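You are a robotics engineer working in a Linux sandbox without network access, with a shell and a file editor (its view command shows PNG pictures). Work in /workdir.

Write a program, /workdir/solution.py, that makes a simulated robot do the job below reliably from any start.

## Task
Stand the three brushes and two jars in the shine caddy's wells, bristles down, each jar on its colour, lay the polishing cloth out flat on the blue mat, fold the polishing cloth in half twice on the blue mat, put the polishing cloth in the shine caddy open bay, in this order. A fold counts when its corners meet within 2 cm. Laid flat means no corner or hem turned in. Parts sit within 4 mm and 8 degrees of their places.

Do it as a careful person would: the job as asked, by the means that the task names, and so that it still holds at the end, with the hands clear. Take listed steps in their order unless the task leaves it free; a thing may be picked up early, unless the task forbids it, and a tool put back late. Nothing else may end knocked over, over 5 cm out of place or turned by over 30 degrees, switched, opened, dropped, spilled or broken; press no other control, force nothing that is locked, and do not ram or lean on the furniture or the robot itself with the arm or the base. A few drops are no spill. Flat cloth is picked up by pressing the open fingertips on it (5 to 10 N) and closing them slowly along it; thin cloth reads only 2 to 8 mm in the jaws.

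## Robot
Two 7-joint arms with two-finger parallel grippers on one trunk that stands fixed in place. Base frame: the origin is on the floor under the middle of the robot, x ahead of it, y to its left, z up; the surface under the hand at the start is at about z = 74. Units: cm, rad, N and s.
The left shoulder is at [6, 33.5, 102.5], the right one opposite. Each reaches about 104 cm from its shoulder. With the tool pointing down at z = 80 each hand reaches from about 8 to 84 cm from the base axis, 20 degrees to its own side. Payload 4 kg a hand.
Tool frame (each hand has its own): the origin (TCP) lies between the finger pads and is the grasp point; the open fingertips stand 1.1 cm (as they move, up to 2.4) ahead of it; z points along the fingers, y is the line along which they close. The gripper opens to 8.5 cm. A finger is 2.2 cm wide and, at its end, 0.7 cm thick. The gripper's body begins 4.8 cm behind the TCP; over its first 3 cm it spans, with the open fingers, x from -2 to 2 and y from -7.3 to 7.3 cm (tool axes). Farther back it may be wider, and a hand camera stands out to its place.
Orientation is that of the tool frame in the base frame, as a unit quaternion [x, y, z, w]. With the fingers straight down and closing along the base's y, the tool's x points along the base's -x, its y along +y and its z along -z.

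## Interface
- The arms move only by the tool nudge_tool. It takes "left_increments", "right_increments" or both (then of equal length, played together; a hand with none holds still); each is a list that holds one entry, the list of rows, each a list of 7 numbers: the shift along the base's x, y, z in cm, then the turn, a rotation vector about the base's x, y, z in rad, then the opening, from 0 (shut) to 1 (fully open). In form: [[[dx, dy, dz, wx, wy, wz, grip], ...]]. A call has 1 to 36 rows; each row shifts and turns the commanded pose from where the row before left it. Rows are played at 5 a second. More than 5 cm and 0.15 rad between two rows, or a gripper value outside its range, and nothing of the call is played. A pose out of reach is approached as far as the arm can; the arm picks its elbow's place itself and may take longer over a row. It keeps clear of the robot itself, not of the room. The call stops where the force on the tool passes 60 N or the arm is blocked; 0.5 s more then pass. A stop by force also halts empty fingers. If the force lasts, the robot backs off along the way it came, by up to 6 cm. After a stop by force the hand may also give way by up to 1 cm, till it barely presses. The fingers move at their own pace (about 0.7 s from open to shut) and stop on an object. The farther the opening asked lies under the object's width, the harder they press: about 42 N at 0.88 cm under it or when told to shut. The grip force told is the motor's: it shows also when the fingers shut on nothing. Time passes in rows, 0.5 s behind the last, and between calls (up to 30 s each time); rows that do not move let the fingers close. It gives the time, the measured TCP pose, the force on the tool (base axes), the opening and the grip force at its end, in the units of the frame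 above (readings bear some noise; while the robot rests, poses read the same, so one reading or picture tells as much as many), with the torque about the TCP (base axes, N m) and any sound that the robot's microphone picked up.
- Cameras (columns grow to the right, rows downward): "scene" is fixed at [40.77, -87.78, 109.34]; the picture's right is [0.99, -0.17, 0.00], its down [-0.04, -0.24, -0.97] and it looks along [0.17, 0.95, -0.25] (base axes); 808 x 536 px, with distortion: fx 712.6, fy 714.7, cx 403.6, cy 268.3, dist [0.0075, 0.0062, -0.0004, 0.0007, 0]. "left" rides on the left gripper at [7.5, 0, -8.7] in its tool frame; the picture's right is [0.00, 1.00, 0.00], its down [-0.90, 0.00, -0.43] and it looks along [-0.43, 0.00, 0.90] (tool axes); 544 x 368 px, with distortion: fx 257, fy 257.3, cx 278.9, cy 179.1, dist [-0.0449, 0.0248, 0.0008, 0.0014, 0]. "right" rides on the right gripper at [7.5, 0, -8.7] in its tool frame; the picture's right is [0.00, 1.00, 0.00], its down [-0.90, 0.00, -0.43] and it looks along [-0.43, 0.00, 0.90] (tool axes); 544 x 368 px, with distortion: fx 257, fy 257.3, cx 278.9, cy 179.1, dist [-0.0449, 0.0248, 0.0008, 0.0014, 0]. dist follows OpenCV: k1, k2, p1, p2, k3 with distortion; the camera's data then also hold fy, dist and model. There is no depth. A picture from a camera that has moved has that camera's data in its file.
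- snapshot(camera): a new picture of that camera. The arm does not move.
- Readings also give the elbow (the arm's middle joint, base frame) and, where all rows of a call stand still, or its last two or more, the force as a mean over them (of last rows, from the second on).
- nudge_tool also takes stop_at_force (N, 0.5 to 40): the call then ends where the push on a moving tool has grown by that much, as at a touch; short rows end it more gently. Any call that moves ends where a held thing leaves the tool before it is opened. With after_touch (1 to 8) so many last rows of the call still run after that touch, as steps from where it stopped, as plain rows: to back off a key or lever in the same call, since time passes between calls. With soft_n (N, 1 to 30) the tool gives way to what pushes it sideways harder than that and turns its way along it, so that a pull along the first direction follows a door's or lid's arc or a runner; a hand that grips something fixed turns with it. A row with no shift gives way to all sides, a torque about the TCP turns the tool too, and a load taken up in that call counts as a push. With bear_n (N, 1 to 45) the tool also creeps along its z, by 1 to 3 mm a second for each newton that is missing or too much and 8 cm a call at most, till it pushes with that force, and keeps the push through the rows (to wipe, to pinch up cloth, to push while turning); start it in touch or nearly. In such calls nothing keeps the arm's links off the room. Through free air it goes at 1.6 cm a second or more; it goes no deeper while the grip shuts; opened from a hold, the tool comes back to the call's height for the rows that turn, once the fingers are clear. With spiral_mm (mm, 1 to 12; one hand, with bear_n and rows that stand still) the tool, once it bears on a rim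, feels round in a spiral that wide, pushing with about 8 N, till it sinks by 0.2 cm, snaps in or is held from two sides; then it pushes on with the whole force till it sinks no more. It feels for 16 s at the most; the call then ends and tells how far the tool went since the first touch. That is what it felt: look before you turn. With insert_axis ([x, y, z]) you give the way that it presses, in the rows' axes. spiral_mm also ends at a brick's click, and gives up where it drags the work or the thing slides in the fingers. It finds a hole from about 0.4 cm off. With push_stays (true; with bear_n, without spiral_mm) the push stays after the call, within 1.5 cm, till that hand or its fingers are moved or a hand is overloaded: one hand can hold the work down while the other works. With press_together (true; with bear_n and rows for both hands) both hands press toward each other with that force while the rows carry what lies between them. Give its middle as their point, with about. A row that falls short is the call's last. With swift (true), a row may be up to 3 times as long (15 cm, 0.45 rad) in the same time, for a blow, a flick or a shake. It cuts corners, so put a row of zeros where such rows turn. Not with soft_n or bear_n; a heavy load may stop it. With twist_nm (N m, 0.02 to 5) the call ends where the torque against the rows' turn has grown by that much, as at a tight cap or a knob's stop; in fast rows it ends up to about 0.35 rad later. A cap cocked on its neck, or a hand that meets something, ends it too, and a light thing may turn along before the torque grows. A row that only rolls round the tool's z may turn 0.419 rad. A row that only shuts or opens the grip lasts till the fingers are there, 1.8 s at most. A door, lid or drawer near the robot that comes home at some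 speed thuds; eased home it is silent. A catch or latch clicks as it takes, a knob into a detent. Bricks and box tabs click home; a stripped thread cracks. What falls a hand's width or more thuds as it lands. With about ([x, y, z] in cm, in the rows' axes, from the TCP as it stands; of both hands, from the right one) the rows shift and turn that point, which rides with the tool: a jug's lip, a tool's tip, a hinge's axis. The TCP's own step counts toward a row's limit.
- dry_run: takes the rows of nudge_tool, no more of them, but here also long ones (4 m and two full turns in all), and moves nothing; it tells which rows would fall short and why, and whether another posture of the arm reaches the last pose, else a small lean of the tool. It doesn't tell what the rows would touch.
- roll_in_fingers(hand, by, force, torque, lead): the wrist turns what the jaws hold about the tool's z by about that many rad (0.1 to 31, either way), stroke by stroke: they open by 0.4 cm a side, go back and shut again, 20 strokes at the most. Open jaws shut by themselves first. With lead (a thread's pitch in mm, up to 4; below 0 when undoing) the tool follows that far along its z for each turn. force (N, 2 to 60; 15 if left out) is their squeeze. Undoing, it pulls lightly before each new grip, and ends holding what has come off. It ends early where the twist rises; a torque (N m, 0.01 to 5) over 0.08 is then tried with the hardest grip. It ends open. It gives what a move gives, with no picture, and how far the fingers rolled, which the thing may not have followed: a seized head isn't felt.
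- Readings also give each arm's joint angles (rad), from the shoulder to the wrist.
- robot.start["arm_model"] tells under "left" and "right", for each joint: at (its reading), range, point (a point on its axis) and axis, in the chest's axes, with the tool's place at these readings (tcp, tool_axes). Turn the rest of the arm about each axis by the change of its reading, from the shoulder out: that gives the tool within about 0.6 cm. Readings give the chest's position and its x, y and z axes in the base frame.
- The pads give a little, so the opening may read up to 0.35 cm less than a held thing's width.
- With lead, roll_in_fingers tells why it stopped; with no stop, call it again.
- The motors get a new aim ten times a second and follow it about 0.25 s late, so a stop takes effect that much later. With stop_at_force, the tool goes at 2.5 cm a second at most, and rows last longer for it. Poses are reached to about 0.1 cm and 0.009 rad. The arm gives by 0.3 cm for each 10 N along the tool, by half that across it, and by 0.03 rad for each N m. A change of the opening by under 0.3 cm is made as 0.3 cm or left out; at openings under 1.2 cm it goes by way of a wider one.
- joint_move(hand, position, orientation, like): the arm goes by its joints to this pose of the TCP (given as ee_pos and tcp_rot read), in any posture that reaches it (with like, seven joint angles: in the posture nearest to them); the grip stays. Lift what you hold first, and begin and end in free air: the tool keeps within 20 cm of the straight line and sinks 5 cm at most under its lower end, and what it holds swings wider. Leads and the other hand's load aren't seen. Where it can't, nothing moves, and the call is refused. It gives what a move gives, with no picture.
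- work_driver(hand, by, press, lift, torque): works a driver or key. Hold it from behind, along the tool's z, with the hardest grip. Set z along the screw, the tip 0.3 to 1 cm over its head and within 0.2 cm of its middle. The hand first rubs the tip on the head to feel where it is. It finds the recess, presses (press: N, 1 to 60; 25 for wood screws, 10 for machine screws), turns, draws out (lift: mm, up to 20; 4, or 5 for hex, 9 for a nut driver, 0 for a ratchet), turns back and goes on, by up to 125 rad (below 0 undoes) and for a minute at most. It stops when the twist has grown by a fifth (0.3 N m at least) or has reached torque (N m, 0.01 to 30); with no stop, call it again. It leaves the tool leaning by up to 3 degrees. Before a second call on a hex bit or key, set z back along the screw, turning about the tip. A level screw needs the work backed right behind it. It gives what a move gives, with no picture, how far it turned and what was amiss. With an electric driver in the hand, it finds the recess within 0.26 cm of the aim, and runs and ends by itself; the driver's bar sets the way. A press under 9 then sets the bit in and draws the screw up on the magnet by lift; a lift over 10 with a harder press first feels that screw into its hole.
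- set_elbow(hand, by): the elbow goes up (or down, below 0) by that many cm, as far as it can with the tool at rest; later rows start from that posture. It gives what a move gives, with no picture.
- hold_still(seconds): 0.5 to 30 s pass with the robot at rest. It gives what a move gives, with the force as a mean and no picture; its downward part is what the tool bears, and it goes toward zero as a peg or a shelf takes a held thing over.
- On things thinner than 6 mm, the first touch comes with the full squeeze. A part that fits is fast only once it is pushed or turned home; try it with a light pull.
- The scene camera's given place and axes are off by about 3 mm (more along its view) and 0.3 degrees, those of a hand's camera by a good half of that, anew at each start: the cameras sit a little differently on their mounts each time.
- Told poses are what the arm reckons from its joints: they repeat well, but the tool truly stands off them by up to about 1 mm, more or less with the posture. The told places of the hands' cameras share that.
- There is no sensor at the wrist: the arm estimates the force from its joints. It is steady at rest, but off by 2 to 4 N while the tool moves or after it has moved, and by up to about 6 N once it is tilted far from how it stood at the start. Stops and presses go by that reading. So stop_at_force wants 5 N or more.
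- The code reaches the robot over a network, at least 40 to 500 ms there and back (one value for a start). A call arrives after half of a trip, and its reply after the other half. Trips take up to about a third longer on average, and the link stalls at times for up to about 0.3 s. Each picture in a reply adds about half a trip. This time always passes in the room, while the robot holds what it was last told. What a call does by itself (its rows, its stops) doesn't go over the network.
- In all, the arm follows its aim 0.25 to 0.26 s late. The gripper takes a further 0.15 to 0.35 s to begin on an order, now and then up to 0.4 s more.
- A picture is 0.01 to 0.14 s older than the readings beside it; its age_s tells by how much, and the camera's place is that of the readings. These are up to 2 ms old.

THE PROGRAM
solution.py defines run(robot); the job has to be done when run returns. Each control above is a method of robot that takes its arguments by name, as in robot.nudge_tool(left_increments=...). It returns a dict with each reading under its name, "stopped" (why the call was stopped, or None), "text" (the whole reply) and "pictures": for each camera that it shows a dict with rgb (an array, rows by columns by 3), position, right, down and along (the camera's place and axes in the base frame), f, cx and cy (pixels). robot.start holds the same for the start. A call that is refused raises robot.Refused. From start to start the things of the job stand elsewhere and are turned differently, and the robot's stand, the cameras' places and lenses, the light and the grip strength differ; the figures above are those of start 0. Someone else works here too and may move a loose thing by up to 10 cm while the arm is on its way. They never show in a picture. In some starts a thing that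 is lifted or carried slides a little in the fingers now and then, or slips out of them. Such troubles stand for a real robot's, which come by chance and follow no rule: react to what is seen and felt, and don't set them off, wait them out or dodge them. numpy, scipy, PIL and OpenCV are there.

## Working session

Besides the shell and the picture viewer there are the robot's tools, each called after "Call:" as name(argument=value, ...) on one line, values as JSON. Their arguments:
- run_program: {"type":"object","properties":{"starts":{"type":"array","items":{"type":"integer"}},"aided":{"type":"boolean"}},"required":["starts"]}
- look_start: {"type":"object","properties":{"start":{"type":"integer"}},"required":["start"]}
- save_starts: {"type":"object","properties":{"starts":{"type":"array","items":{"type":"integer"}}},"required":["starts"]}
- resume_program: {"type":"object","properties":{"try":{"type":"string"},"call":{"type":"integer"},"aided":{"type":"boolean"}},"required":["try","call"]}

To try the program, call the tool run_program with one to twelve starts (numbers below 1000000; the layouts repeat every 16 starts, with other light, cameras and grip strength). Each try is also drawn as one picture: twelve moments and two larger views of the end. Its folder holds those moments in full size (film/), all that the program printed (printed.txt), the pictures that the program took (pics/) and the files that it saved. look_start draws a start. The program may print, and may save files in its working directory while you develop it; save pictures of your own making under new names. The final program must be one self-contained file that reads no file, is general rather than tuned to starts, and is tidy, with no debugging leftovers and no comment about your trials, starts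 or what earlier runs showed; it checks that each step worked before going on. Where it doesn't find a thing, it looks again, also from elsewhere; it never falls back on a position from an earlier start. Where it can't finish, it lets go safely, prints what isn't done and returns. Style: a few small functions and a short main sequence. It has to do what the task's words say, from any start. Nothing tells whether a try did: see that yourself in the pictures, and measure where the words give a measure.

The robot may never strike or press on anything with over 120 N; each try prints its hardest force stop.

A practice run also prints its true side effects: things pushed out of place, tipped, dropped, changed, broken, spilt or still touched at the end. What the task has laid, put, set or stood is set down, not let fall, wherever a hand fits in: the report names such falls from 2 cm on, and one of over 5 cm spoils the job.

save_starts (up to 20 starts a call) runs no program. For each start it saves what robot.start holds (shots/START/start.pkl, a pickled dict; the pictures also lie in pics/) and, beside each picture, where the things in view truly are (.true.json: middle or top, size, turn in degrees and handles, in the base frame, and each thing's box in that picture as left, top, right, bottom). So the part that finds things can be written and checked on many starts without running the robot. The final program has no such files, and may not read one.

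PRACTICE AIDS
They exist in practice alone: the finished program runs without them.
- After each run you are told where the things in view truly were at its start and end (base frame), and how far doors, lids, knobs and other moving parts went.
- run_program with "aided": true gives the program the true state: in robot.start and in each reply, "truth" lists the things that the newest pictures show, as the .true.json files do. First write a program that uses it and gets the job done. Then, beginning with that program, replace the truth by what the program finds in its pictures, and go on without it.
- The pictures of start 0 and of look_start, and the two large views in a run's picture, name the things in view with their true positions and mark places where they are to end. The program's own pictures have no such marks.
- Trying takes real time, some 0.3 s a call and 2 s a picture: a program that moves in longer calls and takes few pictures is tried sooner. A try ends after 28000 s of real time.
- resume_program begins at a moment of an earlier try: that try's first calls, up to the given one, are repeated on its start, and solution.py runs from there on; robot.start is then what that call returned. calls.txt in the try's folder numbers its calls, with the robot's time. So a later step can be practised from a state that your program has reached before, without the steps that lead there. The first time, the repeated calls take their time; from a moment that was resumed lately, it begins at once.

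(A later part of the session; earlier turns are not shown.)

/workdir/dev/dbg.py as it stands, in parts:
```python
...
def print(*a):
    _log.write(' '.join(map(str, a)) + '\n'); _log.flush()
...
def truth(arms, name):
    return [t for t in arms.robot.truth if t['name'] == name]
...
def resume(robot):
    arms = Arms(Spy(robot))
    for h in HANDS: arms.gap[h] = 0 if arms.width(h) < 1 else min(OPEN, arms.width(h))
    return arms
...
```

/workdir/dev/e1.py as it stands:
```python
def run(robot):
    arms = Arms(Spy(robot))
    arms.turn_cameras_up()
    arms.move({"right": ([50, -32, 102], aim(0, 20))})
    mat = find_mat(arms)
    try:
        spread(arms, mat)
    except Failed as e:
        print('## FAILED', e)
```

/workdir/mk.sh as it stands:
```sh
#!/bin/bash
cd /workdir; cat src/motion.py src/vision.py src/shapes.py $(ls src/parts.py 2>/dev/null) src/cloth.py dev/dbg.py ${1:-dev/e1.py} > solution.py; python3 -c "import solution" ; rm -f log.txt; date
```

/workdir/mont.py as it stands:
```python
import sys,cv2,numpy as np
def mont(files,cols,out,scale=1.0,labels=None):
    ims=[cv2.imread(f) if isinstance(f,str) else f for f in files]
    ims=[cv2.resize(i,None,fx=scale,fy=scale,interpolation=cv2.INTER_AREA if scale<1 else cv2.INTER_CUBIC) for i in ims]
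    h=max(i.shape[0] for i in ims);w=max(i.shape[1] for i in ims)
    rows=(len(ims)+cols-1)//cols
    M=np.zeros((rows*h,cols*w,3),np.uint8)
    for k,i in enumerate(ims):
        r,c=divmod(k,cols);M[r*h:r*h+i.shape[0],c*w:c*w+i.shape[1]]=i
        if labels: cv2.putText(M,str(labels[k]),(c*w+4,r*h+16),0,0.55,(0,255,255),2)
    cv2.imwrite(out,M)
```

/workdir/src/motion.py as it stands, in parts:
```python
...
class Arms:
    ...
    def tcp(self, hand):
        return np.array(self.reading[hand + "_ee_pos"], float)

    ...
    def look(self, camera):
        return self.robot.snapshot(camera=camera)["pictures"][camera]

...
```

Call:
run_program(starts=[0,1,2,3,5,7,8,10], aided=true)

```text
start 0: the program ran to its end; ended at 158 s after 80 calls; force stops 0; side effects: none; picture: runs/033_start0/film.png
truly, at the start (base frame, cm): black cream jar middle [62.6, -14.1, 77.1], turned -7.0 degrees; brown cream jar middle [54.9, -13.1, 77.1], turned -7.0 degrees; dauber brush middle [69.2, -14.7, 78.8], turned -98.0 degrees; dauber brush middle [68.2, -22.6, 78.7], turned -98.0 degrees; shine brush middle [57.7, -21.2, 76.9], turned -7.0 degrees; polishing cloth middle [77.4, 1.1, 76.0], its own corners [[69.3, 7.5, 74.2], [68.4, -2.6, 74.2], [84.4, -0.2, 74.3], [81.9, 13.2, 74.5]], 34% lying open; blue mat top [70.8, 3.0, 74.1], turned -90.0 degrees; shine caddy open bay top [61.3, -17.6, 74.9], turned -7.0 degrees; navy cream jar middle [57.3, 26.3, 76.1], turned -90.0 degrees; thumb nut middle [55.8, -41.2, 74.7], turned -90.0 degrees; suede brush middle [68.3, 26.3, 76.0], turned -2.0 degrees; thumb nut middle [62.0, -41.2, 74.7], turned -90.0 degrees; spacer middle [55.8, -46.8, 75.7], turned -90.0 degrees; spacer middle [62.0, -46.8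, 75.7], turned -90.0 degrees; thumb nut middle [68.2, -41.2, 74.7], turned -90.0 degrees; shine caddy middle [67.9, -18.5, 75.5], turned -7.0 degrees
truly, at the end (base frame, cm): black cream jar middle [76.1, -13.9, 77.1], turned -8.0 degrees; brown cream jar middle [83.2, -14.9, 77.1], turned -8.0 degrees; dauber brush middle [75.2, -19.6, 78.8], turned -98.0 degrees; dauber brush middle [82.4, -20.5, 78.8], turned -97.0 degrees; shine brush middle [78.1, -25.9, 76.8], turned -8.0 degrees; polishing cloth middle [77.4, 1.1, 76.0], its own corners [[69.3, 7.5, 74.2], [68.4, -2.6, 74.2], [84.4, -0.2, 74.3], [81.9, 13.2, 74.5]], 34% lying open; blue mat top [70.8, 3.0, 74.1], turned -90.0 degrees; shine caddy open bay top [61.3, -17.6, 74.9], turned -7.0 degrees; shine caddy middle [67.9, -18.5, 75.5], turned -7.0 degrees; brown carton back bottom flap middle [57.9, 44.0, 75.2], turned to 0.0 degrees (shut 90.0, open 0.0); brown carton right bottom flap middle [58.3, 40.5, 74.5], turned to -0.0 degrees (shut 90.0, open 0.0); navy cream jar middle [57.3, 26.3, 76.1], turned -90.0 degrees; thumb nut middle [62.0, -41.2, 74.7], turned -90.0 degrees; thumb nut middle [68.2, -41.2, 74.7], turned -90.0 degrees; brown carton back wall middle [67.3, 44.0, 75.2], turned to 178.0 degrees (shut 90.0, open 0.0); brown carton right wall middle [67.3, 40.5, 74.5], turned to 2.0 degrees (shut 90.0, open 0.0)
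truly, parts that move: brown carton back bottom flap turns from 90 (shut) to 0 (open) degrees: 0 at the start, 0 to 0 on the way, 0 at the end; brown carton right bottom flap turns from 90 (shut) to 0 (open) degrees: -0 at the start, -0 to -0 on the way, -0 at the end; brown carton back wall turns from 90 (shut) to 0 (open) degrees: 178 at the start, 178 to 178 on the way, 178 at the end; brown carton right wall turns from 90 (shut) to 0 (open) degrees: 2 at the start, 2 to 2 on the way, 2 at the end

start 1: the program ran to its end; ended at 288 s after 143 calls; force stops 0; side effects: none; picture: runs/033_start1/film.png
truly, at the start (base frame, cm): black cream jar middle [61.8, -17.3, 77.0], turned 4.0 degrees; brown cream jar middle [54.1, -17.8, 77.0], turned 4.0 degrees; dauber brush middle [68.4, -16.5, 78.8], turned -86.0 degrees; dauber brush middle [69.0, -24.5, 78.7], turned -86.0 degrees; shine brush middle [58.4, -25.2, 76.9], turned 4.0 degrees; polishing cloth middle [77.4, 1.1, 76.0], its own corners [[69.3, 7.5, 74.2], [68.4, -2.7, 74.2], [84.4, -0.3, 74.3], [81.9, 13.1, 74.5]], 34% lying open; blue mat top [70.8, 3.0, 74.1], turned -90.0 degrees; shine caddy open bay top [61.3, -21.0, 74.9], turned 4.0 degrees; navy cream jar middle [57.3, 26.3, 76.1], turned -90.0 degrees; suede brush middle [68.3, 26.3, 76.0], turned -2.0 degrees; thumb nut middle [55.8, -41.2, 74.7], turned -90.0 degrees; thumb nut middle [62.0, -41.2, 74.7], turned -90.0 degrees; shine caddy middle [67.9, -20.5, 75.5], turned 4.0 degrees; spacer middle [55.8, -46.8, 75.7], turned -90.0 degrees; brown carton right bottom flap middle [58.3, 40.5, 74.5], turned to -0.0 degrees (shut 90.0, open 0.0); spacer middle [62.0, -46.8, 75.7], turned -90.0 degrees
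truly, at the end (base frame, cm): black cream jar middle [75.1, -14.3, 77.1], turned 4.0 degrees; brown cream jar middle [82.3, -13.9, 77.1], turned 4.0 degrees; dauber brush middle [64.8, -17.0, 78.8], turned -86.0 degrees; dauber brush middle [82.4, -19.7, 78.8], turned -77.0 degrees; shine brush middle [79.4, -25.7, 76.8], turned 4.0 degrees; polishing cloth middle [77.4, 1.1, 76.0], its own corners [[69.3, 7.5, 74.2], [68.4, -2.7, 74.2], [84.4, -0.3, 74.3], [81.9, 13.1, 74.5]], 34% lying open; blue mat top [70.8, 3.0, 74.1], turned -90.0 degrees; shine caddy open bay top [61.3, -21.0, 74.9], turned 4.0 degrees; shine caddy middle [68.0, -20.5, 75.5], turned 4.0 degrees; brown carton back bottom flap middle [57.9, 44.0, 75.2], turned to 0.0 degrees (shut 90.0, open 0.0); brown carton right bottom flap middle [58.3, 40.5, 74.5], turned to -0.0 degrees (shut 90.0, open 0.0); navy cream jar middle [57.3, 26.3, 76.1], turned -90.0 degrees; thumb nut middle [62.0, -41.2, 74.7], turned -90.0 degrees; thumb nut middle [68.2, -41.2, 74.7], turned -90.0 degrees; thumb nut middle [55.8, -41.2, 74.7], turned -90.0 degrees; brown carton back wall middle [67.3, 44.0, 75.2], turned to 178.0 degrees (shut 90.0, open 0.0)
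truly, parts that move: brown carton right bottom flap turns from 90 (shut) to 0 (open) degrees: -0 at the start, -0 to -0 on the way, -0 at the end; brown carton back bottom flap turns from 90 (shut) to 0 (open) degrees: 0 at the start, 0 to 0 on the way, 0 at the end; brown carton back wall turns from 90 (shut) to 0 (open) degrees: 178 at the start, 178 to 178 on the way, 178 at the end; brown carton right wall turns from 90 (shut) to 0 (open) degrees: 2 at the start, 2 to 2 on the way, 2 at the end

start 2: the program ran to its end; ended at 257 s after 138 calls; force stops 0; side effects: none; picture: runs/033_start2/film.png
truly, at the start (base frame, cm): black cream jar middle [65.2, -23.6, 76.9], turned 0.0 degrees; brown cream jar middle [57.4, -23.6, 76.9], turned 0.0 degrees; dauber brush middle [71.8, -23.3, 78.7], turned -90.0 degrees; dauber brush middle [71.8, -31.3, 78.7], turned -90.0 degrees; shine brush middle [61.2, -31.3, 76.8], turned 0.0 degrees; polishing cloth middle [73.6, -4.6, 76.1], its own corners [[69.5, 3.0, 74.6], [65.0, -3.8, 74.2], [78.8, -6.6, 74.2], [82.2, 3.2, 74.3]], 26% lying open; blue mat top [70.8, 3.0, 74.1], turned -90.0 degrees; shine caddy open bay top [64.3, -27.3, 74.8], turned 0.0 degrees; thumb nut middle [55.8, -41.2, 74.7], turned -90.0 degrees; spacer middle [55.8, -46.8, 75.7], turned -90.0 degrees; thumb nut middle [62.0, -41.2, 74.7], turned -90.0 degrees; spacer middle [62.0, -46.8, 75.7], turned -90.0 degrees; navy cream jar middle [57.3, 26.3, 76.1], turned -90.0 degrees; thumb nut middle [68.2, -41.2, 74.7], turned -90.0 degrees; shine caddy middle [71.0, -27.3, 75.4], turned 0.0 degrees; suede brush middle [68.3, 26.3, 76.0], turned -2.0 degrees
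truly, at the end (base frame, cm): black cream jar middle [78.5, -21.7, 76.9], turned 0.0 degrees; brown cream jar middle [85.7, -21.7, 76.9], turned 0.0 degrees; dauber brush middle [68.6, -23.5, 78.7], turned -90.0 degrees; dauber brush middle [85.5, -27.5, 78.7], turned -84.0 degrees; shine brush middle [82.1, -33.3, 76.8], turned 0.0 degrees; polishing cloth middle [73.6, -4.6, 76.1], its own corners [[69.5, 3.0, 74.6], [65.0, -3.8, 74.2], [78.8, -6.6, 74.2], [82.2, 3.2, 74.3]], 26% lying open; blue mat top [70.8, 3.0, 74.1], turned -90.0 degrees; shine caddy open bay top [64.4, -27.3, 74.8], turned 0.0 degrees; shine caddy middle [71.0, -27.3, 75.4], turned 0.0 degrees; thumb nut middle [68.2, -41.2, 74.7], turned -90.0 degrees; thumb nut middle [62.0, -41.2, 74.7], turned -90.0 degrees; thumb nut middle [74.4, -41.2, 74.7], turned -90.0 degrees; brown carton back bottom flap middle [57.9, 44.0, 75.2], turned to 0.0 degrees (shut 90.0, open 0.0); brown carton right bottom flap middle [58.3, 40.5, 74.5], turned to -0.0 degrees (shut 90.0, open 0.0); spacer middle [68.2, -46.8, 75.7], turned -90.0 degrees; navy cream jar middle [57.3, 26.3, 76.1], turned -90.0 degrees
truly, parts that move: brown carton back bottom flap turns from 90 (shut) to 0 (open) degrees: 0 at the start, 0 to 0 on the way, 0 at the end; brown carton right bottom flap turns from 90 (shut) to 0 (open) degrees: -0 at the start, -0 to -0 on the way, -0 at the end; brown carton back wall turns from 90 (shut) to 0 (open) degrees: 178 at the start, 178 to 178 on the way, 178 at the end; brown carton right wall turns from 90 (shut) to 0 (open) degrees: 2 at the start, 2 to 2 on the way, 2 at the end

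start 3: the program ran to its end; ended at 176 s after 85 calls; force stops 0; side effects: none; picture: runs/033_start3/film.png
truly, at the start (base frame, cm): black cream jar middle [65.2, -13.6, 76.9], turned 0.0 degrees; brown cream jar middle [57.4, -13.6, 76.9], turned 0.0 degrees; dauber brush middle [71.8, -13.3, 78.7], turned -90.0 degrees; dauber brush middle [71.8, -21.3, 78.7], turned -90.0 degrees; shine brush middle [61.2, -21.3, 76.8], turned 0.0 degrees; polishing cloth middle [71.5, 10.3, 76.3], its own corners [[63.7, 17.2, 74.2], [62.8, 7.3, 74.3], [78.8, 11.3, 74.2], [73.8, 19.6, 74.5]], 27% lying open; blue mat top [70.8, 13.0, 74.1], turned -90.0 degrees; shine caddy open bay top [64.3, -17.3, 74.8], turned 0.0 degrees; navy cream jar middle [57.3, 36.3, 76.1], turned -90.0 degrees; thumb nut middle [55.8, -31.2, 74.7], turned -90.0 degrees; spacer middle [55.8, -36.8, 75.7], turned -90.0 degrees; suede brush middle [68.3, 36.3, 76.0], turned -2.0 degrees; thumb nut middle [62.0, -31.2, 74.7], turned -90.0 degrees; spacer middle [62.0, -36.8, 75.7], turned -90.0 degrees; thumb nut middle [68.2, -31.2, 74.7], turned -90.0 degrees; spacer middle [68.2, -36.8, 75.7], turned -90.0 degrees
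truly, at the end (base frame, cm): black cream jar middle [78.7, -11.7, 76.9], turned 0.0 degrees; brown cream jar middle [85.8, -11.7, 76.9], turned 0.0 degrees; dauber brush middle [72.6, -13.7, 77.1], turned -90.0 degrees; dauber brush middle [85.6, -17.5, 78.7], turned -87.0 degrees; shine brush middle [82.3, -23.3, 76.8], turned 0.0 degrees; polishing cloth middle [71.5, 10.3, 76.3], its own corners [[63.7, 17.2, 74.2], [62.8, 7.3, 74.3], [78.8, 11.3, 74.2], [73.8, 19.6, 74.5]], 27% lying open; blue mat top [70.8, 13.0, 74.1], turned -90.0 degrees; shine caddy open bay top [64.5, -17.3, 74.8], turned 0.0 degrees; thumb nut middle [55.8, -31.2, 74.7], turned -90.0 degrees; thumb nut middle [62.0, -31.2, 74.7], turned -90.0 degrees; spacer middle [55.8, -36.8, 75.7], turned -90.0 degrees; spacer middle [62.0, -36.8, 75.7], turned -90.0 degrees; thumb nut middle [68.2, -31.2, 74.7], turned -90.0 degrees; navy cream jar middle [57.3, 36.3, 76.1], turned -90.0 degrees; spacer middle [68.2, -36.8, 75.7], turned -90.0 degrees; thumb nut middle [74.4, -31.2, 74.7], turned -90.0 degrees
truly, parts that move: brown carton right bottom flap turns from 90 (shut) to 0 (open) degrees: -0 at the start, -0 to -0 on the way, -0 at the end; brown carton back bottom flap turns from 90 (shut) to 0 (open) degrees: 0 at the start, 0 to 0 on the way, 0 at the end

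start 5: the program ran to its end; ended at 381 s after 168 calls; force stops 0; side effects: none; picture: runs/033_start5/film.png
truly, at the start (base frame, cm): black cream jar middle [65.2, -23.6, 76.9], turned 0.0 degrees; brown cream jar middle [57.4, -23.6, 76.9], turned 0.0 degrees; dauber brush middle [71.8, -23.3, 78.7], turned -90.0 degrees; dauber brush middle [71.8, -31.3, 78.7], turned -90.0 degrees; shine brush middle [61.2, -31.3, 76.8], turned 0.0 degrees; polishing cloth middle [78.4, 0.7, 76.0], its own corners [[69.9, 6.0, 74.2], [72.1, -4.4, 74.2], [86.4, 5.6, 74.2], [83.3, 9.1, 75.0]], 27% lying open; blue mat top [70.8, 3.0, 74.1], turned -90.0 degrees; shine caddy open bay top [64.3, -27.3, 74.8], turned 0.0 degrees; thumb nut middle [55.8, -41.2, 74.7], turned -90.0 degrees; spacer middle [55.8, -46.8, 75.7], turned -90.0 degrees; navy cream jar middle [57.3, 26.3, 76.1], turned -90.0 degrees; thumb nut middle [62.0, -41.2, 74.7], turned -90.0 degrees; spacer middle [62.0, -46.8, 75.7], turned -90.0 degrees; suede brush middle [68.3, 26.3, 76.0], turned -2.0 degrees; thumb nut middle [68.2, -41.2, 74.7], turned -90.0 degrees; sole brush middle [56.3, -56.5, 76.0], turned -88.0 degrees
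truly, at the end (base frame, cm): black cream jar middle [78.6, -21.7, 76.9], turned 0.0 degrees; brown cream jar middle [85.8, -21.8, 76.9], turned 0.0 degrees; dauber brush middle [58.8, -23.4, 78.7], turned -88.0 degrees; dauber brush middle [85.9, -29.9, 78.9], turned -93.0 degrees; shine brush middle [82.2, -33.3, 76.8], turned 0.0 degrees; polishing cloth middle [78.4, 0.7, 76.0], its own corners [[69.9, 6.0, 74.2], [72.1, -4.4, 74.2], [86.4, 5.6, 74.2], [83.3, 9.1, 75.0]], 27% lying open; blue mat top [70.8, 3.0, 74.1], turned -90.0 degrees; shine caddy open bay top [64.4, -27.3, 74.8], turned 0.0 degrees; thumb nut middle [55.8, -41.2, 74.7], turned -90.0 degrees; thumb nut middle [62.0, -41.2, 74.7], turned -90.0 degrees; spacer middle [55.8, -46.8, 75.7], turned -90.0 degrees; spacer middle [62.0, -46.8, 75.7], turned -90.0 degrees; thumb nut middle [68.2, -41.2, 74.7], turned -90.0 degrees; spacer middle [68.2, -46.8, 75.7], turned -90.0 degrees; brown carton back bottom flap middle [57.9, 44.0, 75.2], turned to 0.0 degrees (shut 90.0, open 0.0); brown carton right bottom flap middle [58.3, 40.5, 74.5], turned to -0.0 degrees (shut 90.0, open 0.0)
truly, parts that move: brown carton back bottom flap turns from 90 (shut) to 0 (open) degrees: 0 at the start, 0 to 0 on the way, 0 at the end; brown carton right bottom flap turns from 90 (shut) to 0 (open) degrees: -0 at the start, -0 to -0 on the way, -0 at the end; brown carton back wall turns from 90 (shut) to 0 (open) degrees: 178 at the start, 178 to 178 on the way, 178 at the end; brown carton right wall turns from 90 (shut) to 0 (open) degrees: 2 at the start, 2 to 2 on the way, 2 at the end

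start 7: the program ran to its end; ended at 171 s after 97 calls; force stops 0; side effects: none; picture: runs/033_start7/film.png
truly, at the start (base frame, cm): black cream jar middle [65.2, -23.6, 76.9], turned 0.0 degrees; brown cream jar middle [57.4, -23.6, 76.9], turned 0.0 degrees; dauber brush middle [71.8, -23.3, 78.7], turned -90.0 degrees; dauber brush middle [71.8, -31.3, 78.7], turned -90.0 degrees; shine brush middle [61.2, -31.3, 76.8], turned 0.0 degrees; polishing cloth middle [77.8, -0.6, 76.2], its own corners [[69.3, 5.1, 74.2], [70.1, -4.4, 74.2], [84.0, 1.8, 74.2], [78.9, 10.3, 74.6]], 27% lying open; blue mat top [70.8, 3.0, 74.1], turned -90.0 degrees; shine caddy open bay top [64.3, -27.3, 74.8], turned 0.0 degrees; navy cream jar middle [57.3, 26.3, 76.1], turned -90.0 degrees; suede brush middle [68.3, 26.3, 76.0], turned -2.0 degrees; thumb nut middle [55.8, -41.2, 74.7], turned -90.0 degrees; spacer middle [55.8, -46.8, 75.7], turned -90.0 degrees; thumb nut middle [62.0, -41.2, 74.7], turned -90.0 degrees; spacer middle [62.0, -46.8, 75.7], turned -90.0 degrees; lace box middle [81.0, 26.3, 75.3], turned 2.0 degrees; brown carton right bottom flap middle [58.3, 40.5, 74.5], turned to -0.0 degrees (shut 90.0, open 0.0)
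truly, at the end (base frame, cm): black cream jar middle [78.5, -21.6, 76.9], turned 0.0 degrees; brown cream jar middle [85.7, -21.6, 76.9], turned 0.0 degrees; dauber brush middle [78.4, -27.5, 78.7], turned -90.0 degrees; dauber brush middle [85.7, -27.5, 78.7], turned -90.0 degrees; shine brush middle [82.1, -33.3, 76.8], turned 0.0 degrees; polishing cloth middle [77.8, -0.6, 76.2], its own corners [[69.3, 5.1, 74.2], [70.1, -4.4, 74.2], [84.0, 1.8, 74.2], [78.9, 10.3, 74.6]], 27% lying open; blue mat top [70.8, 3.0, 74.1], turned -90.0 degrees; shine caddy open bay top [64.3, -27.3, 74.8], turned 0.0 degrees; shine caddy middle [71.0, -27.3, 75.4], turned 0.0 degrees; thumb nut middle [68.2, -41.2, 74.7], turned -90.0 degrees; thumb nut middle [62.0, -41.2, 74.7], turned -90.0 degrees; thumb nut middle [74.4, -41.2, 74.7], turned -90.0 degrees; brown carton back bottom flap middle [57.9, 44.0, 75.2], turned to 0.0 degrees (shut 90.0, open 0.0); brown carton right bottom flap middle [58.3, 40.5, 74.5], turned to -0.0 degrees (shut 90.0, open 0.0); navy cream jar middle [57.3, 26.3, 76.1], turned -90.0 degrees; thumb nut middle [55.8, -41.2, 74.7], turned -90.0 degrees
truly, parts that move: brown carton right bottom flap turns from 90 (shut) to 0 (open) degrees: -0 at the start, -0 to -0 on the way, -0 at the end; brown carton back bottom flap turns from 90 (shut) to 0 (open) degrees: 0 at the start, 0 to 0 on the way, 0 at the end; brown carton back wall turns from 90 (shut) to 0 (open) degrees: 178 at the start, 178 to 178 on the way, 178 at the end; brown carton right wall turns from 90 (shut) to 0 (open) degrees: 2 at the start, 2 to 2 on the way, 2 at the end

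start 8: the program ran to its end; ended at 233 s after 131 calls; force stops 0; side effects: none; picture: runs/033_start8/film.png
truly, at the start (base frame, cm): black cream jar middle [65.2, -23.6, 76.9], turned 0.0 degrees; brown cream jar middle [57.4, -23.6, 76.9], turned 0.0 degrees; dauber brush middle [71.8, -23.3, 78.7], turned -90.0 degrees; dauber brush middle [71.8, -31.3, 78.7], turned -90.0 degrees; shine brush middle [61.2, -31.3, 76.8], turned 0.0 degrees; polishing cloth middle [79.1, 1.2, 75.9], its own corners [[70.7, 7.0, 74.2], [70.1, -1.2, 74.4], [86.1, 0.7, 74.2], [85.0, 12.5, 74.4]], 33% lying open; blue mat top [70.8, 3.0, 74.1], turned -90.0 degrees; shine caddy open bay top [64.3, -27.3, 74.8], turned 0.0 degrees; navy cream jar middle [57.3, 26.3, 76.1], turned -90.0 degrees; spacer middle [55.8, -46.8, 75.7], turned -90.0 degrees; thumb nut middle [55.8, -41.2, 74.7], turned -90.0 degrees; spacer middle [62.0, -46.8, 75.7], turned -90.0 degrees; thumb nut middle [62.0, -41.2, 74.7], turned -90.0 degrees; suede brush middle [68.3, 26.3, 76.0], turned -2.0 degrees; sole brush middle [56.3, -56.5, 76.0], turned -88.0 degrees; spacer middle [68.2, -46.8, 75.7], turned -90.0 degrees
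truly, at the end (base frame, cm): black cream jar middle [78.6, -21.5, 76.9], turned 0.0 degrees; brown cream jar middle [85.7, -21.6, 76.9], turned 5.0 degrees; dauber brush middle [71.9, -23.2, 78.7], turned -90.0 degrees; dauber brush middle [86.4, -25.8, 79.4], turned -80.0 degrees; shine brush middle [82.2, -33.1, 76.8], turned 1.0 degrees; polishing cloth middle [79.1, 1.2, 75.9], its own corners [[70.7, 7.0, 74.2], [70.1, -1.2, 74.4], [86.1, 0.7, 74.2], [85.0, 12.5, 74.4]], 33% lying open; blue mat top [70.8, 3.0, 74.1], turned -90.0 degrees; shine caddy open bay top [64.5, -27.3, 74.8], turned 0.0 degrees; shine caddy middle [71.1, -27.2, 75.4], turned 0.0 degrees; thumb nut middle [68.2, -41.2, 74.7], turned -90.0 degrees; thumb nut middle [62.0, -41.2, 74.7], turned -90.0 degrees; thumb nut middle [74.4, -41.2, 74.7], turned -90.0 degrees; brown carton back bottom flap middle [57.9, 44.0, 75.2], turned to 0.0 degrees (shut 90.0, open 0.0); brown carton right bottom flap middle [58.3, 40.5, 74.5], turned to -0.0 degrees (shut 90.0, open 0.0); navy cream jar middle [57.3, 26.3, 76.1], turned -90.0 degrees; thumb nut middle [55.8, -41.2, 74.7], turned -90.0 degrees
truly, parts that move: brown carton back bottom flap turns from 90 (shut) to 0 (open) degrees: 0 at the start, 0 to 0 on the way, 0 at the end; brown carton right bottom flap turns from 90 (shut) to 0 (open) degrees: -0 at the start, -0 to -0 on the way, -0 at the end

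start 10: the program ran to its end; ended at 184 s after 98 calls; force stops 0; side effects: none; picture: runs/033_start10/film.png
truly, at the start (base frame, cm): black cream jar middle [65.2, -23.6, 76.9], turned 0.0 degrees; brown cream jar middle [57.4, -23.6, 76.9], turned 0.0 degrees; dauber brush middle [71.8, -23.3, 78.7], turned -90.0 degrees; dauber brush middle [71.8, -31.3, 78.7], turned -90.0 degrees; shine brush middle [61.2, -31.3, 76.8], turned 0.0 degrees; polishing cloth middle [73.0, -5.8, 76.2], its own corners [[64.5, -0.6, 74.4], [64.6, -7.0, 74.2], [78.0, -5.2, 74.2], [79.8, 2.5, 74.8]], 25% lying open; blue mat top [70.8, 3.0, 74.1], turned -90.0 degrees; shine caddy open bay top [64.3, -27.3, 74.8], turned 0.0 degrees; thumb nut middle [55.8, -41.2, 74.7], turned -90.0 degrees; spacer middle [55.8, -46.8, 75.7], turned -90.0 degrees; thumb nut middle [62.0, -41.2, 74.7], turned -90.0 degrees; spacer middle [62.0, -46.8, 75.7], turned -90.0 degrees; navy cream jar middle [57.3, 26.3, 76.1], turned -90.0 degrees; thumb nut middle [68.2, -41.2, 74.7], turned -90.0 degrees; spacer middle [68.2, -46.8, 75.7], turned -90.0 degrees; suede brush middle [68.3, 26.3, 76.0], turned -2.0 degrees
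truly, at the end (base frame, cm): black cream jar middle [78.5, -21.7, 76.9], turned 0.0 degrees; brown cream jar middle [85.8, -21.7, 76.9], turned 0.0 degrees; dauber brush middle [78.5, -27.6, 78.7], turned -90.0 degrees; dauber brush middle [85.7, -27.4, 78.7], turned -90.0 degrees; shine brush middle [82.2, -33.3, 76.8], turned 1.0 degrees; polishing cloth middle [73.0, -5.8, 76.2], its own corners [[64.5, -0.6, 74.4], [64.6, -7.0, 74.2], [78.0, -5.2, 74.2], [79.8, 2.5, 74.8]], 25% lying open; blue mat top [70.8, 3.0, 74.1], turned -90.0 degrees; shine caddy open bay top [64.4, -27.3, 74.8], turned 0.0 degrees; shine caddy middle [71.0, -27.3, 75.4], turned 0.0 degrees; thumb nut middle [68.2, -41.2, 74.7], turned -90.0 degrees; thumb nut middle [62.0, -41.2, 74.7], turned -90.0 degrees; thumb nut middle [74.4, -41.2, 74.7], turned -90.0 degrees; brown carton back bottom flap middle [57.9, 44.0, 75.2], turned to 0.0 degrees (shut 90.0, open 0.0); brown carton right bottom flap middle [58.3, 40.5, 74.5], turned to -0.0 degrees (shut 90.0, open 0.0); navy cream jar middle [57.3, 26.3, 76.1], turned -90.0 degrees; thumb nut middle [55.8, -41.2, 74.7], turned -90.0 degrees
truly, parts that move: brown carton back bottom flap turns from 90 (shut) to 0 (open) degrees: 0 at the start, 0 to 0 on the way, 0 at the end; brown carton right bottom flap turns from 90 (shut) to 0 (open) degrees: -0 at the start, -0 to -0 on the way, -0 at the end
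```

```bash
cd /workdir && for r in runs/033*; do echo $r; grep -e '^## lowered' -e '^## spiral' -e '^## trouble' -e FAILED -e '!!' $r/log.txt | sed -E 's/ +/ /g; s/## lowered (\[[^]]*\]).*/\1/' | cut -c1-120 | tr '\n' ' '; echo; done
```

```text
runs/033_start0
[-0. 0.09 0.12] [ 0.05 -0.13 0.11]  !! ['stopped in row 7 (right hand): the held thing left the tool; the commanded pose is now the measured one'] ## trouble the shine brush slipped out of the fingers [ 0.03 -0.07 0.18] [-0.03 0.06 -0.3 ] [-0.04 0.01 -0.34] 
runs/033_start1
[ 0.03 -0.01 0.06] [-0.03 0.06 0.04]  !! ['stopped in row 5 (right hand): the held thing left the tool; the commanded pose is now the measured one'] ## trouble the shine brush slipped out of the fingers  !! ['stopped in row 10 (right hand): the held thing left the tool; the commanded pose is now the measured one'] ## trouble the shine brush slipped out of the fingers [0.02 0.04 0.11] [ 0. -0.01 -0.03] ## trouble the dauber brush has been moved ## trouble the dauber brush has been moved ## trouble the dauber brush has been moved [-0.07 -0.05 2.69]  !! ['the right tool went since the first touch: [0.06, -0.36, -0.1]'] ## spiral [-0.03 -0.39 2.17] [-0.1 0.6 7.6] ## trouble the dauber brush does not go into its well [-0.01 -0.07 2.25]  !! ['the right tool went since the first touch: [0.02, -0.31, -0.11]'] ## spiral [ 0.06 -0.31 2.12] [0.2 0.5 8.1] ## trouble the dauber brush does not go into its well ## trouble the dauber brush has been moved ## FAILED not all parts stand in their wells 
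runs/033_start10
[-0.02 -0. 0.01] [ 0.03 0. -0.06] [-0.02 0.04 0.24] [ 0.02 -0.01 -0.24] [-0.05 0.03 -0.26] [0.04 0.01 0.24] [ 0.05 -0.06 0.12] 
runs/033_start2
[0.05 0.05 0.14] [-0.05 0.04 0.12] [0.02 0.04 0.02] [0.08 0.05 0.04] [-0. -0.01 2.75]  !! ['the right tool went since the first touch: [-0.05, -0.37, -0.17]'] ## spiral [ 0.03 -0.38 2.57] [-1.8 0.6 7. ] ## trouble the dauber brush does not go into its well ## trouble the dauber brush has been moved ## trouble the dauber brush has been moved ## trouble the dauber brush has been moved ## trouble the dauber brush has been moved ## trouble the dauber brush has been moved [0. 0.03 0.17] ## trouble the dauber brush has been moved ## FAILED not all parts stand in their wells 
runs/033_start3
[0.06 0.1 0.01] [0.11 0.08 0.06] [0.22 0.09 0.18] [ 0.19 0.08 -0. ] [0.06 0.09 2.1 ]  !! ['the right tool went since the first touch: [0.02, -0.41, -0.14]'] ## spiral [ 0.12 -0.31 1.95] [-0.8 0.3 6.1] ## trouble the dauber brush does not go into its well ## FAILED a dauber brush was not found 
runs/033_start5
[0.01 0.07 0.08] [ 0.01 -0.01 -0.07] [-0.03 -0.01 0.19] [ 0.06 0.02 -0.12] [0. 0.02 0.3 ] [-0.02 0.02 2.35]  !! ['the right tool went since the first touch: [0.17, -0.28, -0.13]'] ## spiral [ 0.17 -0.28 2.2 ] [-0.3 0.5 7.6] ## trouble the dauber brush does not go into its well [-0.09 -0.01 2.39]  !! ['the right tool went since the first touch: [0.0, 0.1, -0.09]'] ## spiral [-0.05 0.08 2.3 ] [ 0.4 -1.3 8. ] ## trouble the dauber brush does not go into its well [0.08 0.11 2.49]  !! ['the right tool went since the first touch: [0.07, -0.21, -0.06]'] ## spiral [ 0.13 -0.16 2.39] [0.3 0.2 7.5] ## trouble the dauber brush does not go into its well [-0.09 0.11 2.5 ]  !! ['the right tool went since the first touch: [-0.05, -0.01, -0.09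]'] ## spiral [-0.14 0.07 2.4 ] [-0.3 -1.9 8.9] ## trouble the dauber brush does not go into its well [-0.02 -0. 2.22]  !! ['the right tool went since the first touch: [0.32, 0.34, -0.08]'] ## spiral [0.4 0.33 2.11] [-2.1 -6.2 8.7] ## trouble the dauber brush does not go into its well ## FAILED a dauber brush was not found 
runs/033_start7
[-0. 0.02 0.07] [-0.06 -0.02 0.01] [0.09 0. 0.08] [ 0.02 0.09 -0.35]  !! ['stopped in row 8 (right hand): the held thing left the tool; the commanded pose is now the measured one'] ## trouble the shine brush slipped out of the fingers [-0.02 -0.06 0.2 ] [ 0.01 -0.02 -0.33] 
runs/033_start8
 !! ['stopped in row 7 (right hand): the held thing left the tool; the commanded pose is now the measured one'] ## trouble the jar slipped out of the fingers [0.08 0. 0.08] [-0.1 0.07 -0.03] [ 0.04 0.01 -0.01] ## trouble the dauber brush has been moved ## trouble the dauber brush has been moved ## trouble the dauber brush has been moved ## trouble the dauber brush has been moved ## trouble the dauber brush has been moved [ 0.02 -0.04 1.93]  !! ['the right tool went since the first touch: [0.43, 0.27, -0.08]'] ## spiral [0.56 0.22 1.96] [-3.9 -5.8 8.6] ## trouble the dauber brush does not go into its well [ 0.04 -0.07 0.1 ] [0. 0.02 1.61]  !! ['the right tool went since the first touch: [0.42, 0.1, -0.12]'] ## spiral [0.43 0.17 1.46] [-2.1 0.6 7.2] ## trouble the dauber brush does not go into its well ## FAILED not all parts stand in their wells 
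```

```bash
cd /workdir && for r in 1 2 5; do echo "== $r"; grep -e '^## close' -e '^## held' -e '^## width' -e '^## lowered' runs/033_start$r/log.txt | sed -E 's/ +/ /g; s/caddy \[[^]]*\]/cad/; s/yaw [-0-9.]+ //g; s/([0-9]\.[0-9][0-9])[0-9]+/\1/g' | awk '/width 1\./{f=1} f' | head -12 | cut -c4-150; done; python3 - <<'E'
import cv2,glob,sys,re
sys.path.insert(0,'/workdir')
from mont import *
ims=[];labs=[]
for s in (1,2,3,5,8):
    L=open(f'/workdir/runs/033_start{s}/log.txt').read().split('\n'); fs=sorted(glob.glob(f'/workdir/runs/033_start{s}/pics/*right.png'))[1:]
    k=-1; n=0; seen=False
    for l in L:
        if 'snap right' in l: k+=1
        if l.startswith('## width 3.6'): seen=True
        if l.startswith('## close') and seen and n<3 and float(l.split(']')[1].split()[0])<0.9:
            ims.append(cv2.resize(cv2.imread(fs[k])[135:225,235:325],None,fx=2.5,fy=2.5,interpolation=cv2.INTER_CUBIC)); labs.append(f"{s} {float(l.split(']')[1].split()[0]):.2f}"); n+=1
mont(ims,5,'/workdir/v/a.png',1,labs)
E
```

```text
== 1
width 1.77
held [ 69.84 -20.83 78.46 3.97] 0 err [-0.06 -0.13 0.16] tilt 0 cad 0.46 err [-0.04 -0.12 0.17] tilt 1
lowered [ 0. -0.01 -0.03] [-0.5 1.4 1.6]
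close [ 68.4 -16.66 74.93 0. ] 0.53 err [-0. -0.16 0.03] tilt 1
close [ 68.42 -16.64 74.96 0. ] 0.53 err [ 0.02 -0.14 0.06] tilt 1
close [ 68.38 -16.66 74.96 0. ] 0.53 err [-0.02 -0.16 0.06] tilt 1
close [ 68.39 -16.66 74.93 0. ] 0.55 err [-0.01 -0.16 0.03] tilt 1
width 1.77
held [ 69.82 -20.92 78.53 3.91] 0 err [-0.08 -0.12 0.03] tilt 0 cad 0.43 err [-0.06 -0.09 0.18] tilt 1
lowered [-0.07 -0.05 2.69] [-0.4 0.1 0. ]
close [ 65.17 -17. 74.77 0. ] 0.55 err [-0.03 -0.1 -0.13] tilt 1
width 1.77
== 2
width 1.75
held [ 73.21 -27.39 78.07 0.02] 0 err [ 0.11 0.01 -0.33] tilt 0 cad 0.48 err [ 0.16 0.01 -0.29] tilt 0
lowered [0.08 0.05 0.04] [-1.2 -0.7 6.3]
close [ 71.96 -23.3 74.37 0. ] 0.58 err [ 0.16 -0. -0.43] tilt 0
width 1.72
held [ 73.21 -27.35 78.02 0.05] 0 err [ 0.21 0.05 -0.38] tilt 0 cad 0.46 err [ 0.14 0.02 -0.26] tilt 0
lowered [-0. -0.01 2.75] [-1.7 0.2 1.2]
close [ 68.8 -23.42 74.25 0. ] 0.53 err [ 0.2 0.08 -0.55] tilt 0
close [ 68.8 -23.42 74.27 0. ] 0.5 err [ 0.2 0.08 -0.53] tilt 0
close [ 68.81 -23.44 74.32 0. ] 0.5 err [ 0.21 0.06 -0.48] tilt 0
close [ 68.8 -23.41 74.29 0. ] 0.5 err [ 0.2 0.09 -0.51] tilt 0
close [ 68.81 -23.42 74.27 0. ] 0.51 err [ 0.21 0.08 -0.53] tilt 0
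== 5
width 1.76
held [ 73.02 -27.48 78.15 -0. ] 0 err [ 0.02 0.02 -0.25] tilt 0 cad 0.56 err [-0.01 0.03 -0.09] tilt 0
lowered [ 0.06 0.02 -0.12] [-1.6 -1.9 6.2]
close [ 82.17 -33.33 74.9 0.14] 1.0 err [-0.03 0.07 0.1 ] tilt 0
width 3.6
held [ 72.95 -33.25 83.44 -0.16] 0.95 err [-0.05 0.05 0.14] tilt 0 cad 0.48 err [ 0.03 0.03 -0.12] tilt 0
lowered [0. 0.02 0.3 ] [-0.5 0.4 2.9]
close [ 71.77 -23.29 74.69 0. ] 0.56 err [-0.03 0.01 -0.11] tilt 0
width 1.76
held [ 73.07 -27.46 78.11 -0.07] 0 err [-0.03 0.04 -0.19] tilt 0 cad 0.46 err [-0.02 -0. -0.05] tilt 0
lowered [-0.02 0.02 2.35] [-0.8 0. 2. ]
close [ 68.58 -23.31 74.62 0. ] 0.56 err [-0.02 -0.01 -0.18] tilt 0
```

View /workdir/v/a.png

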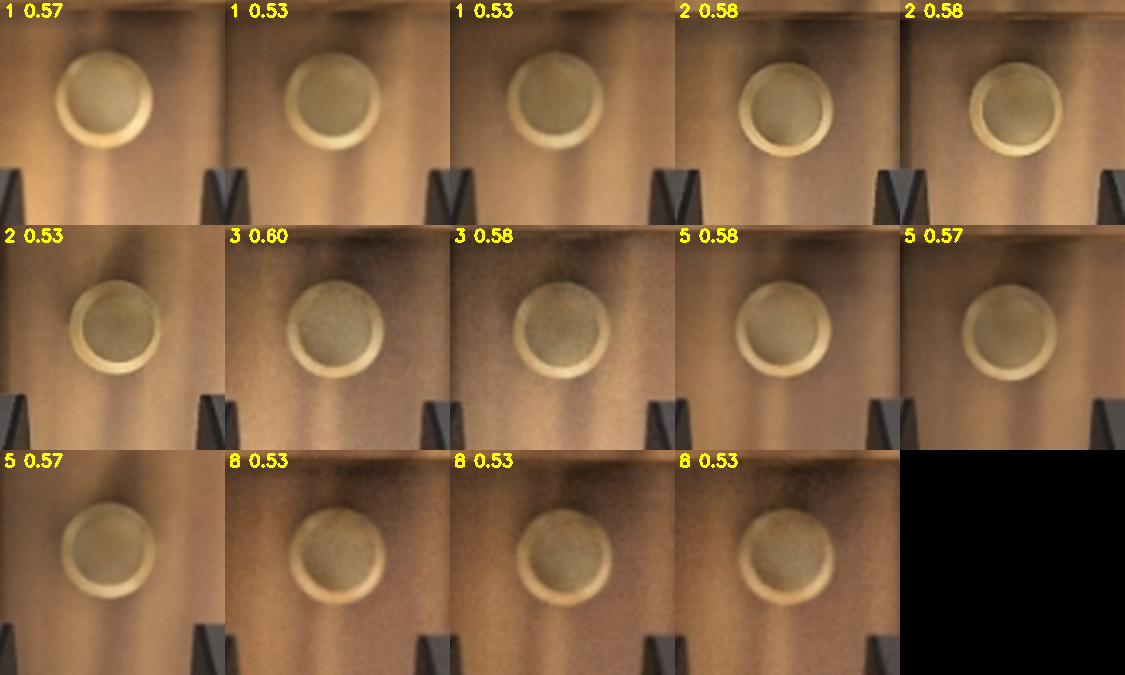

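```bash
cd /workdir && grep -n -B9 -A3 '## lowered.*2.75' runs/033_start2/log.txt | cut -c1-200; grep -n -i 'spiral' runs/033_start2/calls.txt | cut -c1-200; sed -n 1,3p runs/033_start2/calls.txt | cut -c1-200
cat > dev/p2.py <<'E'
def run(robot):
    arms = resume(robot)
    arms.look('right'); arms.look('scene')
    print('##', truth(arms, 'dauber brush'), arms.tcp('right'))
E
./mk.sh dev/p2.py
```

```text
111-[63] t=121.3/159 r p=[72.03, -23.32, 86.47] a=[0, 25, 0] f=[-0.3, -0.2, 1.9] gap=3.56 e=[33, -18, 131] q=[0.5, 0.8, 0.6, 1.5, -0.7, 0.6, 0.3]
112-[64] t=124.1/162 r p=[71.97, -23.36, 81.56] a=[0, 25, 0] f=[-1.1, 0.3, 1.2] gap=3.56 e=[35, -18, 129] q=[0.5, 0.9, 0.6, 1.5, -0.7, 0.5, 0.4]
113-[65] t=125.6/164 r p=[71.97, -23.35, 81.59] a=[0, 25, 0] f=[-0.9, 0.8, 1.9] gap=1.72 e=[35, -18, 129] q=[0.5, 0.9, 0.6, 1.5, -0.7, 0.5, 0.4]
114-## width 1.72
115-[66] t=127.7/166 r p=[73.21, -27.4, 85.22] a=[0, 25, 0] f=[-0.5, 0.7, 0.1] gap=1.72 e=[35, -21, 131] q=[0.4, 0.8, 0.6, 1.5, -0.7, 0.6, 0.4]
116-[67] snap right
117-## held [ 73.21 -27.35  78.02   0.05] 0 err [ 0.21  0.05 -0.38] yaw 0.0 tilt 0 caddy [ 71.14 -27.28  73.74   0.05] 0.46 err [ 0.14  0.02 -0.26] yaw 0.0 tilt 0
118-[68] t=130.6/171 r p=[85.71, -27.56, 85.3] a=[0, 25, 0] f=[-1.2, 0.1, 2.8] gap=1.72 e=[42, -23, 121] q=[0.3, 1.1, 0.6, 0.8, -0.7, 0.9, 0.2]
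119-[69] t=132.6/174 STOP r p=[85.68, -27.58, 84.5] a=[0, 25, 0] f=[-1.7, 0.2, 1.2] gap=1.72 e=[43, -23, 120] q=[0.3, 1.1, 0.6, 0.8, -0.7, 0.9, 0.2]
120:## lowered [-0.   -0.01  2.75] [-1.7  0.2  1.2]
121-[70] t=150.0/199 r p=[85.71, -27.95, 84.32] a=[0, 26, 0] f=[-1.8, 0.6, 7.0] gap=1.72 e=[42, -23, 121] q=[0.3, 1.1, 0.6, 0.9, -0.7, 0.9, 0.2]
122-   !! ['the right tool went since the first touch: [-0.05, -0.37, -0.17]']
123-## spiral [ 0.03 -0.38  2.57] [-1.8  0.6  7. ]
1 3.5 s nudge_tool
2 6.3 s nudge_tool
3 8.6 s nudge_tool
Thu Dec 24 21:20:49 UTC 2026
```

```bash
cd /workdir && sed -n 92,110p runs/033_start2/log.txt | cut -c1-110; python3 - <<'E'
import cv2,glob,sys,re
sys.path.insert(0,'/workdir')
from mont import *
L=open('/workdir/runs/033_start2/log.txt').read().split('\n'); fs=sorted(glob.glob('/workdir/runs/033_start2/pics/*right.png'))[1:]
ks=[int(l[1:].split(']')[0]) for l in L if 'snap right' in l]
sel=[f for k,f in zip(ks,fs) if 56<k<80]
mont([cv2.imread(f)[0:300,120:440] for f in sel[:6]],3,'/workdir/v/a.png',1,[k for k in ks if 56<k<80])
E
```

```text
[53] t=104.3/139 r p=[85.76, -27.48, 85.21] a=[0, 25, 0] f=[-1.0, 1.0, 3.0] gap=1.75 e=[42, -23, 121] q=[0.3, 
[54] t=108.3/144 r p=[85.8, -27.5, 81.71] a=[0, 25, 0] f=[-1.2, -0.7, 6.3] gap=1.75 e=[43, -22, 119] q=[0.3, 1
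## lowered [0.08 0.05 0.04] [-1.2 -0.7  6.3]
[55] t=110.2/147 r p=[85.8, -27.5, 81.7] a=[0, 25, 0] f=[0.2, -0.6, 0.9] gap=3.23 e=[43, -22, 119] q=[0.3, 1.2
[56] t=111.7/148 r p=[85.68, -27.61, 86.49] a=[0, 25, 0] f=[0.2, 1.5, -1.0] gap=3.23 e=[42, -23, 121] q=[0.3, 
[57] t=114.1/150 r p=[68.12, -27.18, 98.03] a=[0, 25, 0] f=[0.5, 1.4, 1.0] gap=8.51 e=[26, -21, 137] q=[0.6, 0
[58] snap right
## caddy [ 71.16 -27.26  73.73   0.03] 0.59
##   jar [ 78.64 -21.61  74.49   0.  ] 1.0
##   jar [ 85.94 -21.6   74.46   0.  ] 1.0
##   shine brush [ 82.07 -33.09  75.03   0.54] 0.81
##   dauber brush [ 71.96 -23.19  74.4    0.  ] 0.83
[59] t=117.5/155 r p=[74.08, -17.17, 98.05] a=[0, 25, 0] f=[-2.6, 0.2, 1.5] gap=8.51 e=[30, -15, 132] q=[0.7, 
[60] snap right
##   dauber brush [ 86.17 -28.06  73.34   0.  ] 0.73
##   dauber brush [ 71.57 -23.65  73.28   0.  ] 0.67
[61] t=120.0/157 r p=[68.83, -23.17, 86.55] a=[0, 25, 0] f=[0.4, -0.1, 1.6] gap=3.56 e=[31, -18, 133] q=[0.6, 
[62] snap right
## close [ 71.96 -23.3   74.37   0.  ] 0.5833333333333334 err [ 0.16 -0.   -0.43] yaw 0.0 tilt 0
```

View /workdir/v/a.png

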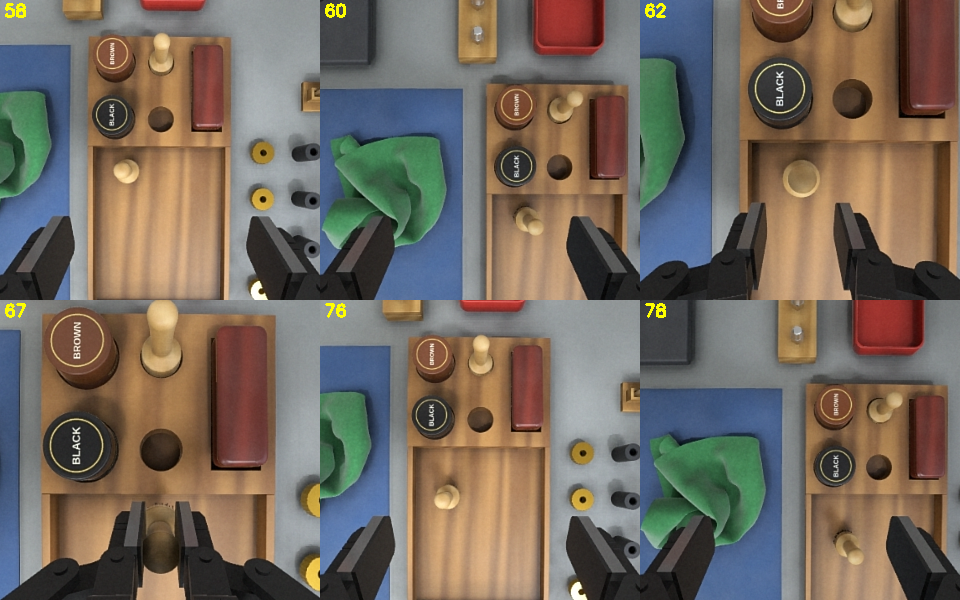

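```bash
cd /workdir && for r in 0 1 7 8; do echo "== $r"; grep -B3 -A0 'left the tool' runs/033_start$r/log.txt | grep -v '!!' | sed -E 's/ e=.*//' | cut -c1-120;  grep -A16 'slipped' runs/033_start$r/log.txt | grep -e 'close' -e 'shine brush \[' | cut -c1-120; done; echo; for r in 0 1 2 3 5 7 8 10; do grep -e '^## held' -e '^## width' runs/033_start$r/log.txt | awk '/width/{w=$3} /held/{if(w>3)print w, $0}' | sed -E 's/ +/ /g; s/## held \[ ?[-0-9.]+ [-0-9.]+ ([0-9.]+) [^]]*\] ([0-9.]+) err.*tilt ([0-9]+) caddy.*/z\1 a\2 t\3/' | tr '\n' ';'; echo; done
```

```text
== 0
[35] t=74.0/93 r p=[57.61, -21.09, 79.62] a=[-7, 25, 0] f=[1.2, -0.7, 2.5] gap=3.6
## width 3.6
[36] t=76.1/96 STOP r p=[59.07, -21.62, 88.22] a=[-7, 25, 0] f=[0.4, -1.6, 3.1] gap=0.0
##   shine brush [ 57.28 -21.62  74.65  -8.46] 0.92
## close [ 57.57 -21.54  75.01  -8.16] 1.0 err [-0.03 -0.24  0.11] yaw -0.2 tilt 1
== 1
[35] t=73.5/95 r p=[58.33, -25.3, 79.66] a=[4, 25, 0] f=[0.6, 0.3, 0.9] gap=3.61
## width 3.61
[36] t=75.0/99 STOP r p=[58.34, -25.3, 87.76] a=[4, 25, 0] f=[1.1, 0.3, 0.2] gap=2.07
--
[45] t=90.8/119 r p=[58.97, -24.59, 79.7] a=[6, 25, 0] f=[0.1, 0.5, 1.0] gap=3.61
## width 3.61
[46] t=93.3/123 STOP r p=[66.04, -25.78, 88.39] a=[4, 25, 0] f=[0.2, 0.7, 0.1] gap=0.0
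##   shine brush [ 58.72 -24.79  74.61   5.59] 0.97
## close [ 59.   -24.71  75.06   5.45] 0.984375 err [-0.   -0.21  0.26] yaw -0.6 tilt 1
##   shine brush [ 60.8  -25.04  74.61   5.84] 0.98
## close [ 61.05 -24.94  75.03   6.05] 1.0 err [-0.05 -0.14  0.23] yaw 0.1 tilt 1
== 7
[65] snap right
## held [ 73.06 -32.73  83.8    0.2 ] 0.95 err [0.06 0.17 0.6 ] yaw 0.2 tilt 0 caddy [ 71.16 -27.12  74.37  -0.15] 0.46 
[66] t=119.5/159 STOP r p=[82.17, -33.4, 83.4] a=[0, 25, 0] f=[-2.5, 0.5, -0.6] gap=0.0
##   shine brush [ 81.67 -32.82  76.85  -0.08] 0.94
## close [ 82.38 -33.29  75.62  -0.18] 0.953125 err [-0.02  0.21  0.82] yaw -0.2 tilt 0
== 8
[11] t=18.7/21 r p=[57.19, -23.32, 79.44] a=[0, 25, 0] f=[0.6, -1.4, 0.9] gap=4.8
## width 4.8
[12] t=20.3/24 STOP r p=[58.08, -23.21, 88.22] a=[0, 25, 0] f=[0.5, -0.7, 0.1] gap=3.72
##   shine brush [ 60.78 -30.97  74.97   0.26] 0.83
## close [ 58.02 -23.91  74.79   0.  ] 1.0 err [-0.18  0.29 -0.01] yaw -3.0 tilt 0

4.8 z83.71 a1.0 t1;4.8 z83.66 a1.0 t1;3.6 z83.74 a0.92 t1;
4.81 z83.82 a1.0 t1;4.81 z83.79 a1.0 t1;3.61 z83.82 a0.95 t1;
4.79 z83.32 a1.0 t0;4.79 z83.25 a1.0 t0;3.6 z83.07 a0.88 t0;3.6 z83.07 a0.89 t0;
4.81 z83.84 a1.0 t0;4.81 z83.89 a1.0 t0;3.6 z83.29 a0.97 t4;
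4.8 z83.56 a1.0 t0;4.8 z83.44 a1.0 t0;3.6 z83.47 a0.92 t0;3.6 z83.44 a0.95 t0;
4.81 z83.82 a1.0 t0;4.81 z83.84 a1.0 t0;3.6 z83.83 a0.97 t0;3.6 z83.8 a0.95 t0;3.6 z83.63 a0.98 t0;
4.8 z83.54 a1.0 t0;4.8 z83.47 a1.0 t0;3.6 z83.6 a0.92 t0;
4.81 z83.75 a1.0 t0;4.81 z83.69 a1.0 t0;3.59 z83.7 a0.98 t0;3.59 z83.71 a0.94 t0;3.59 z83.72 a0.98 t0;
```

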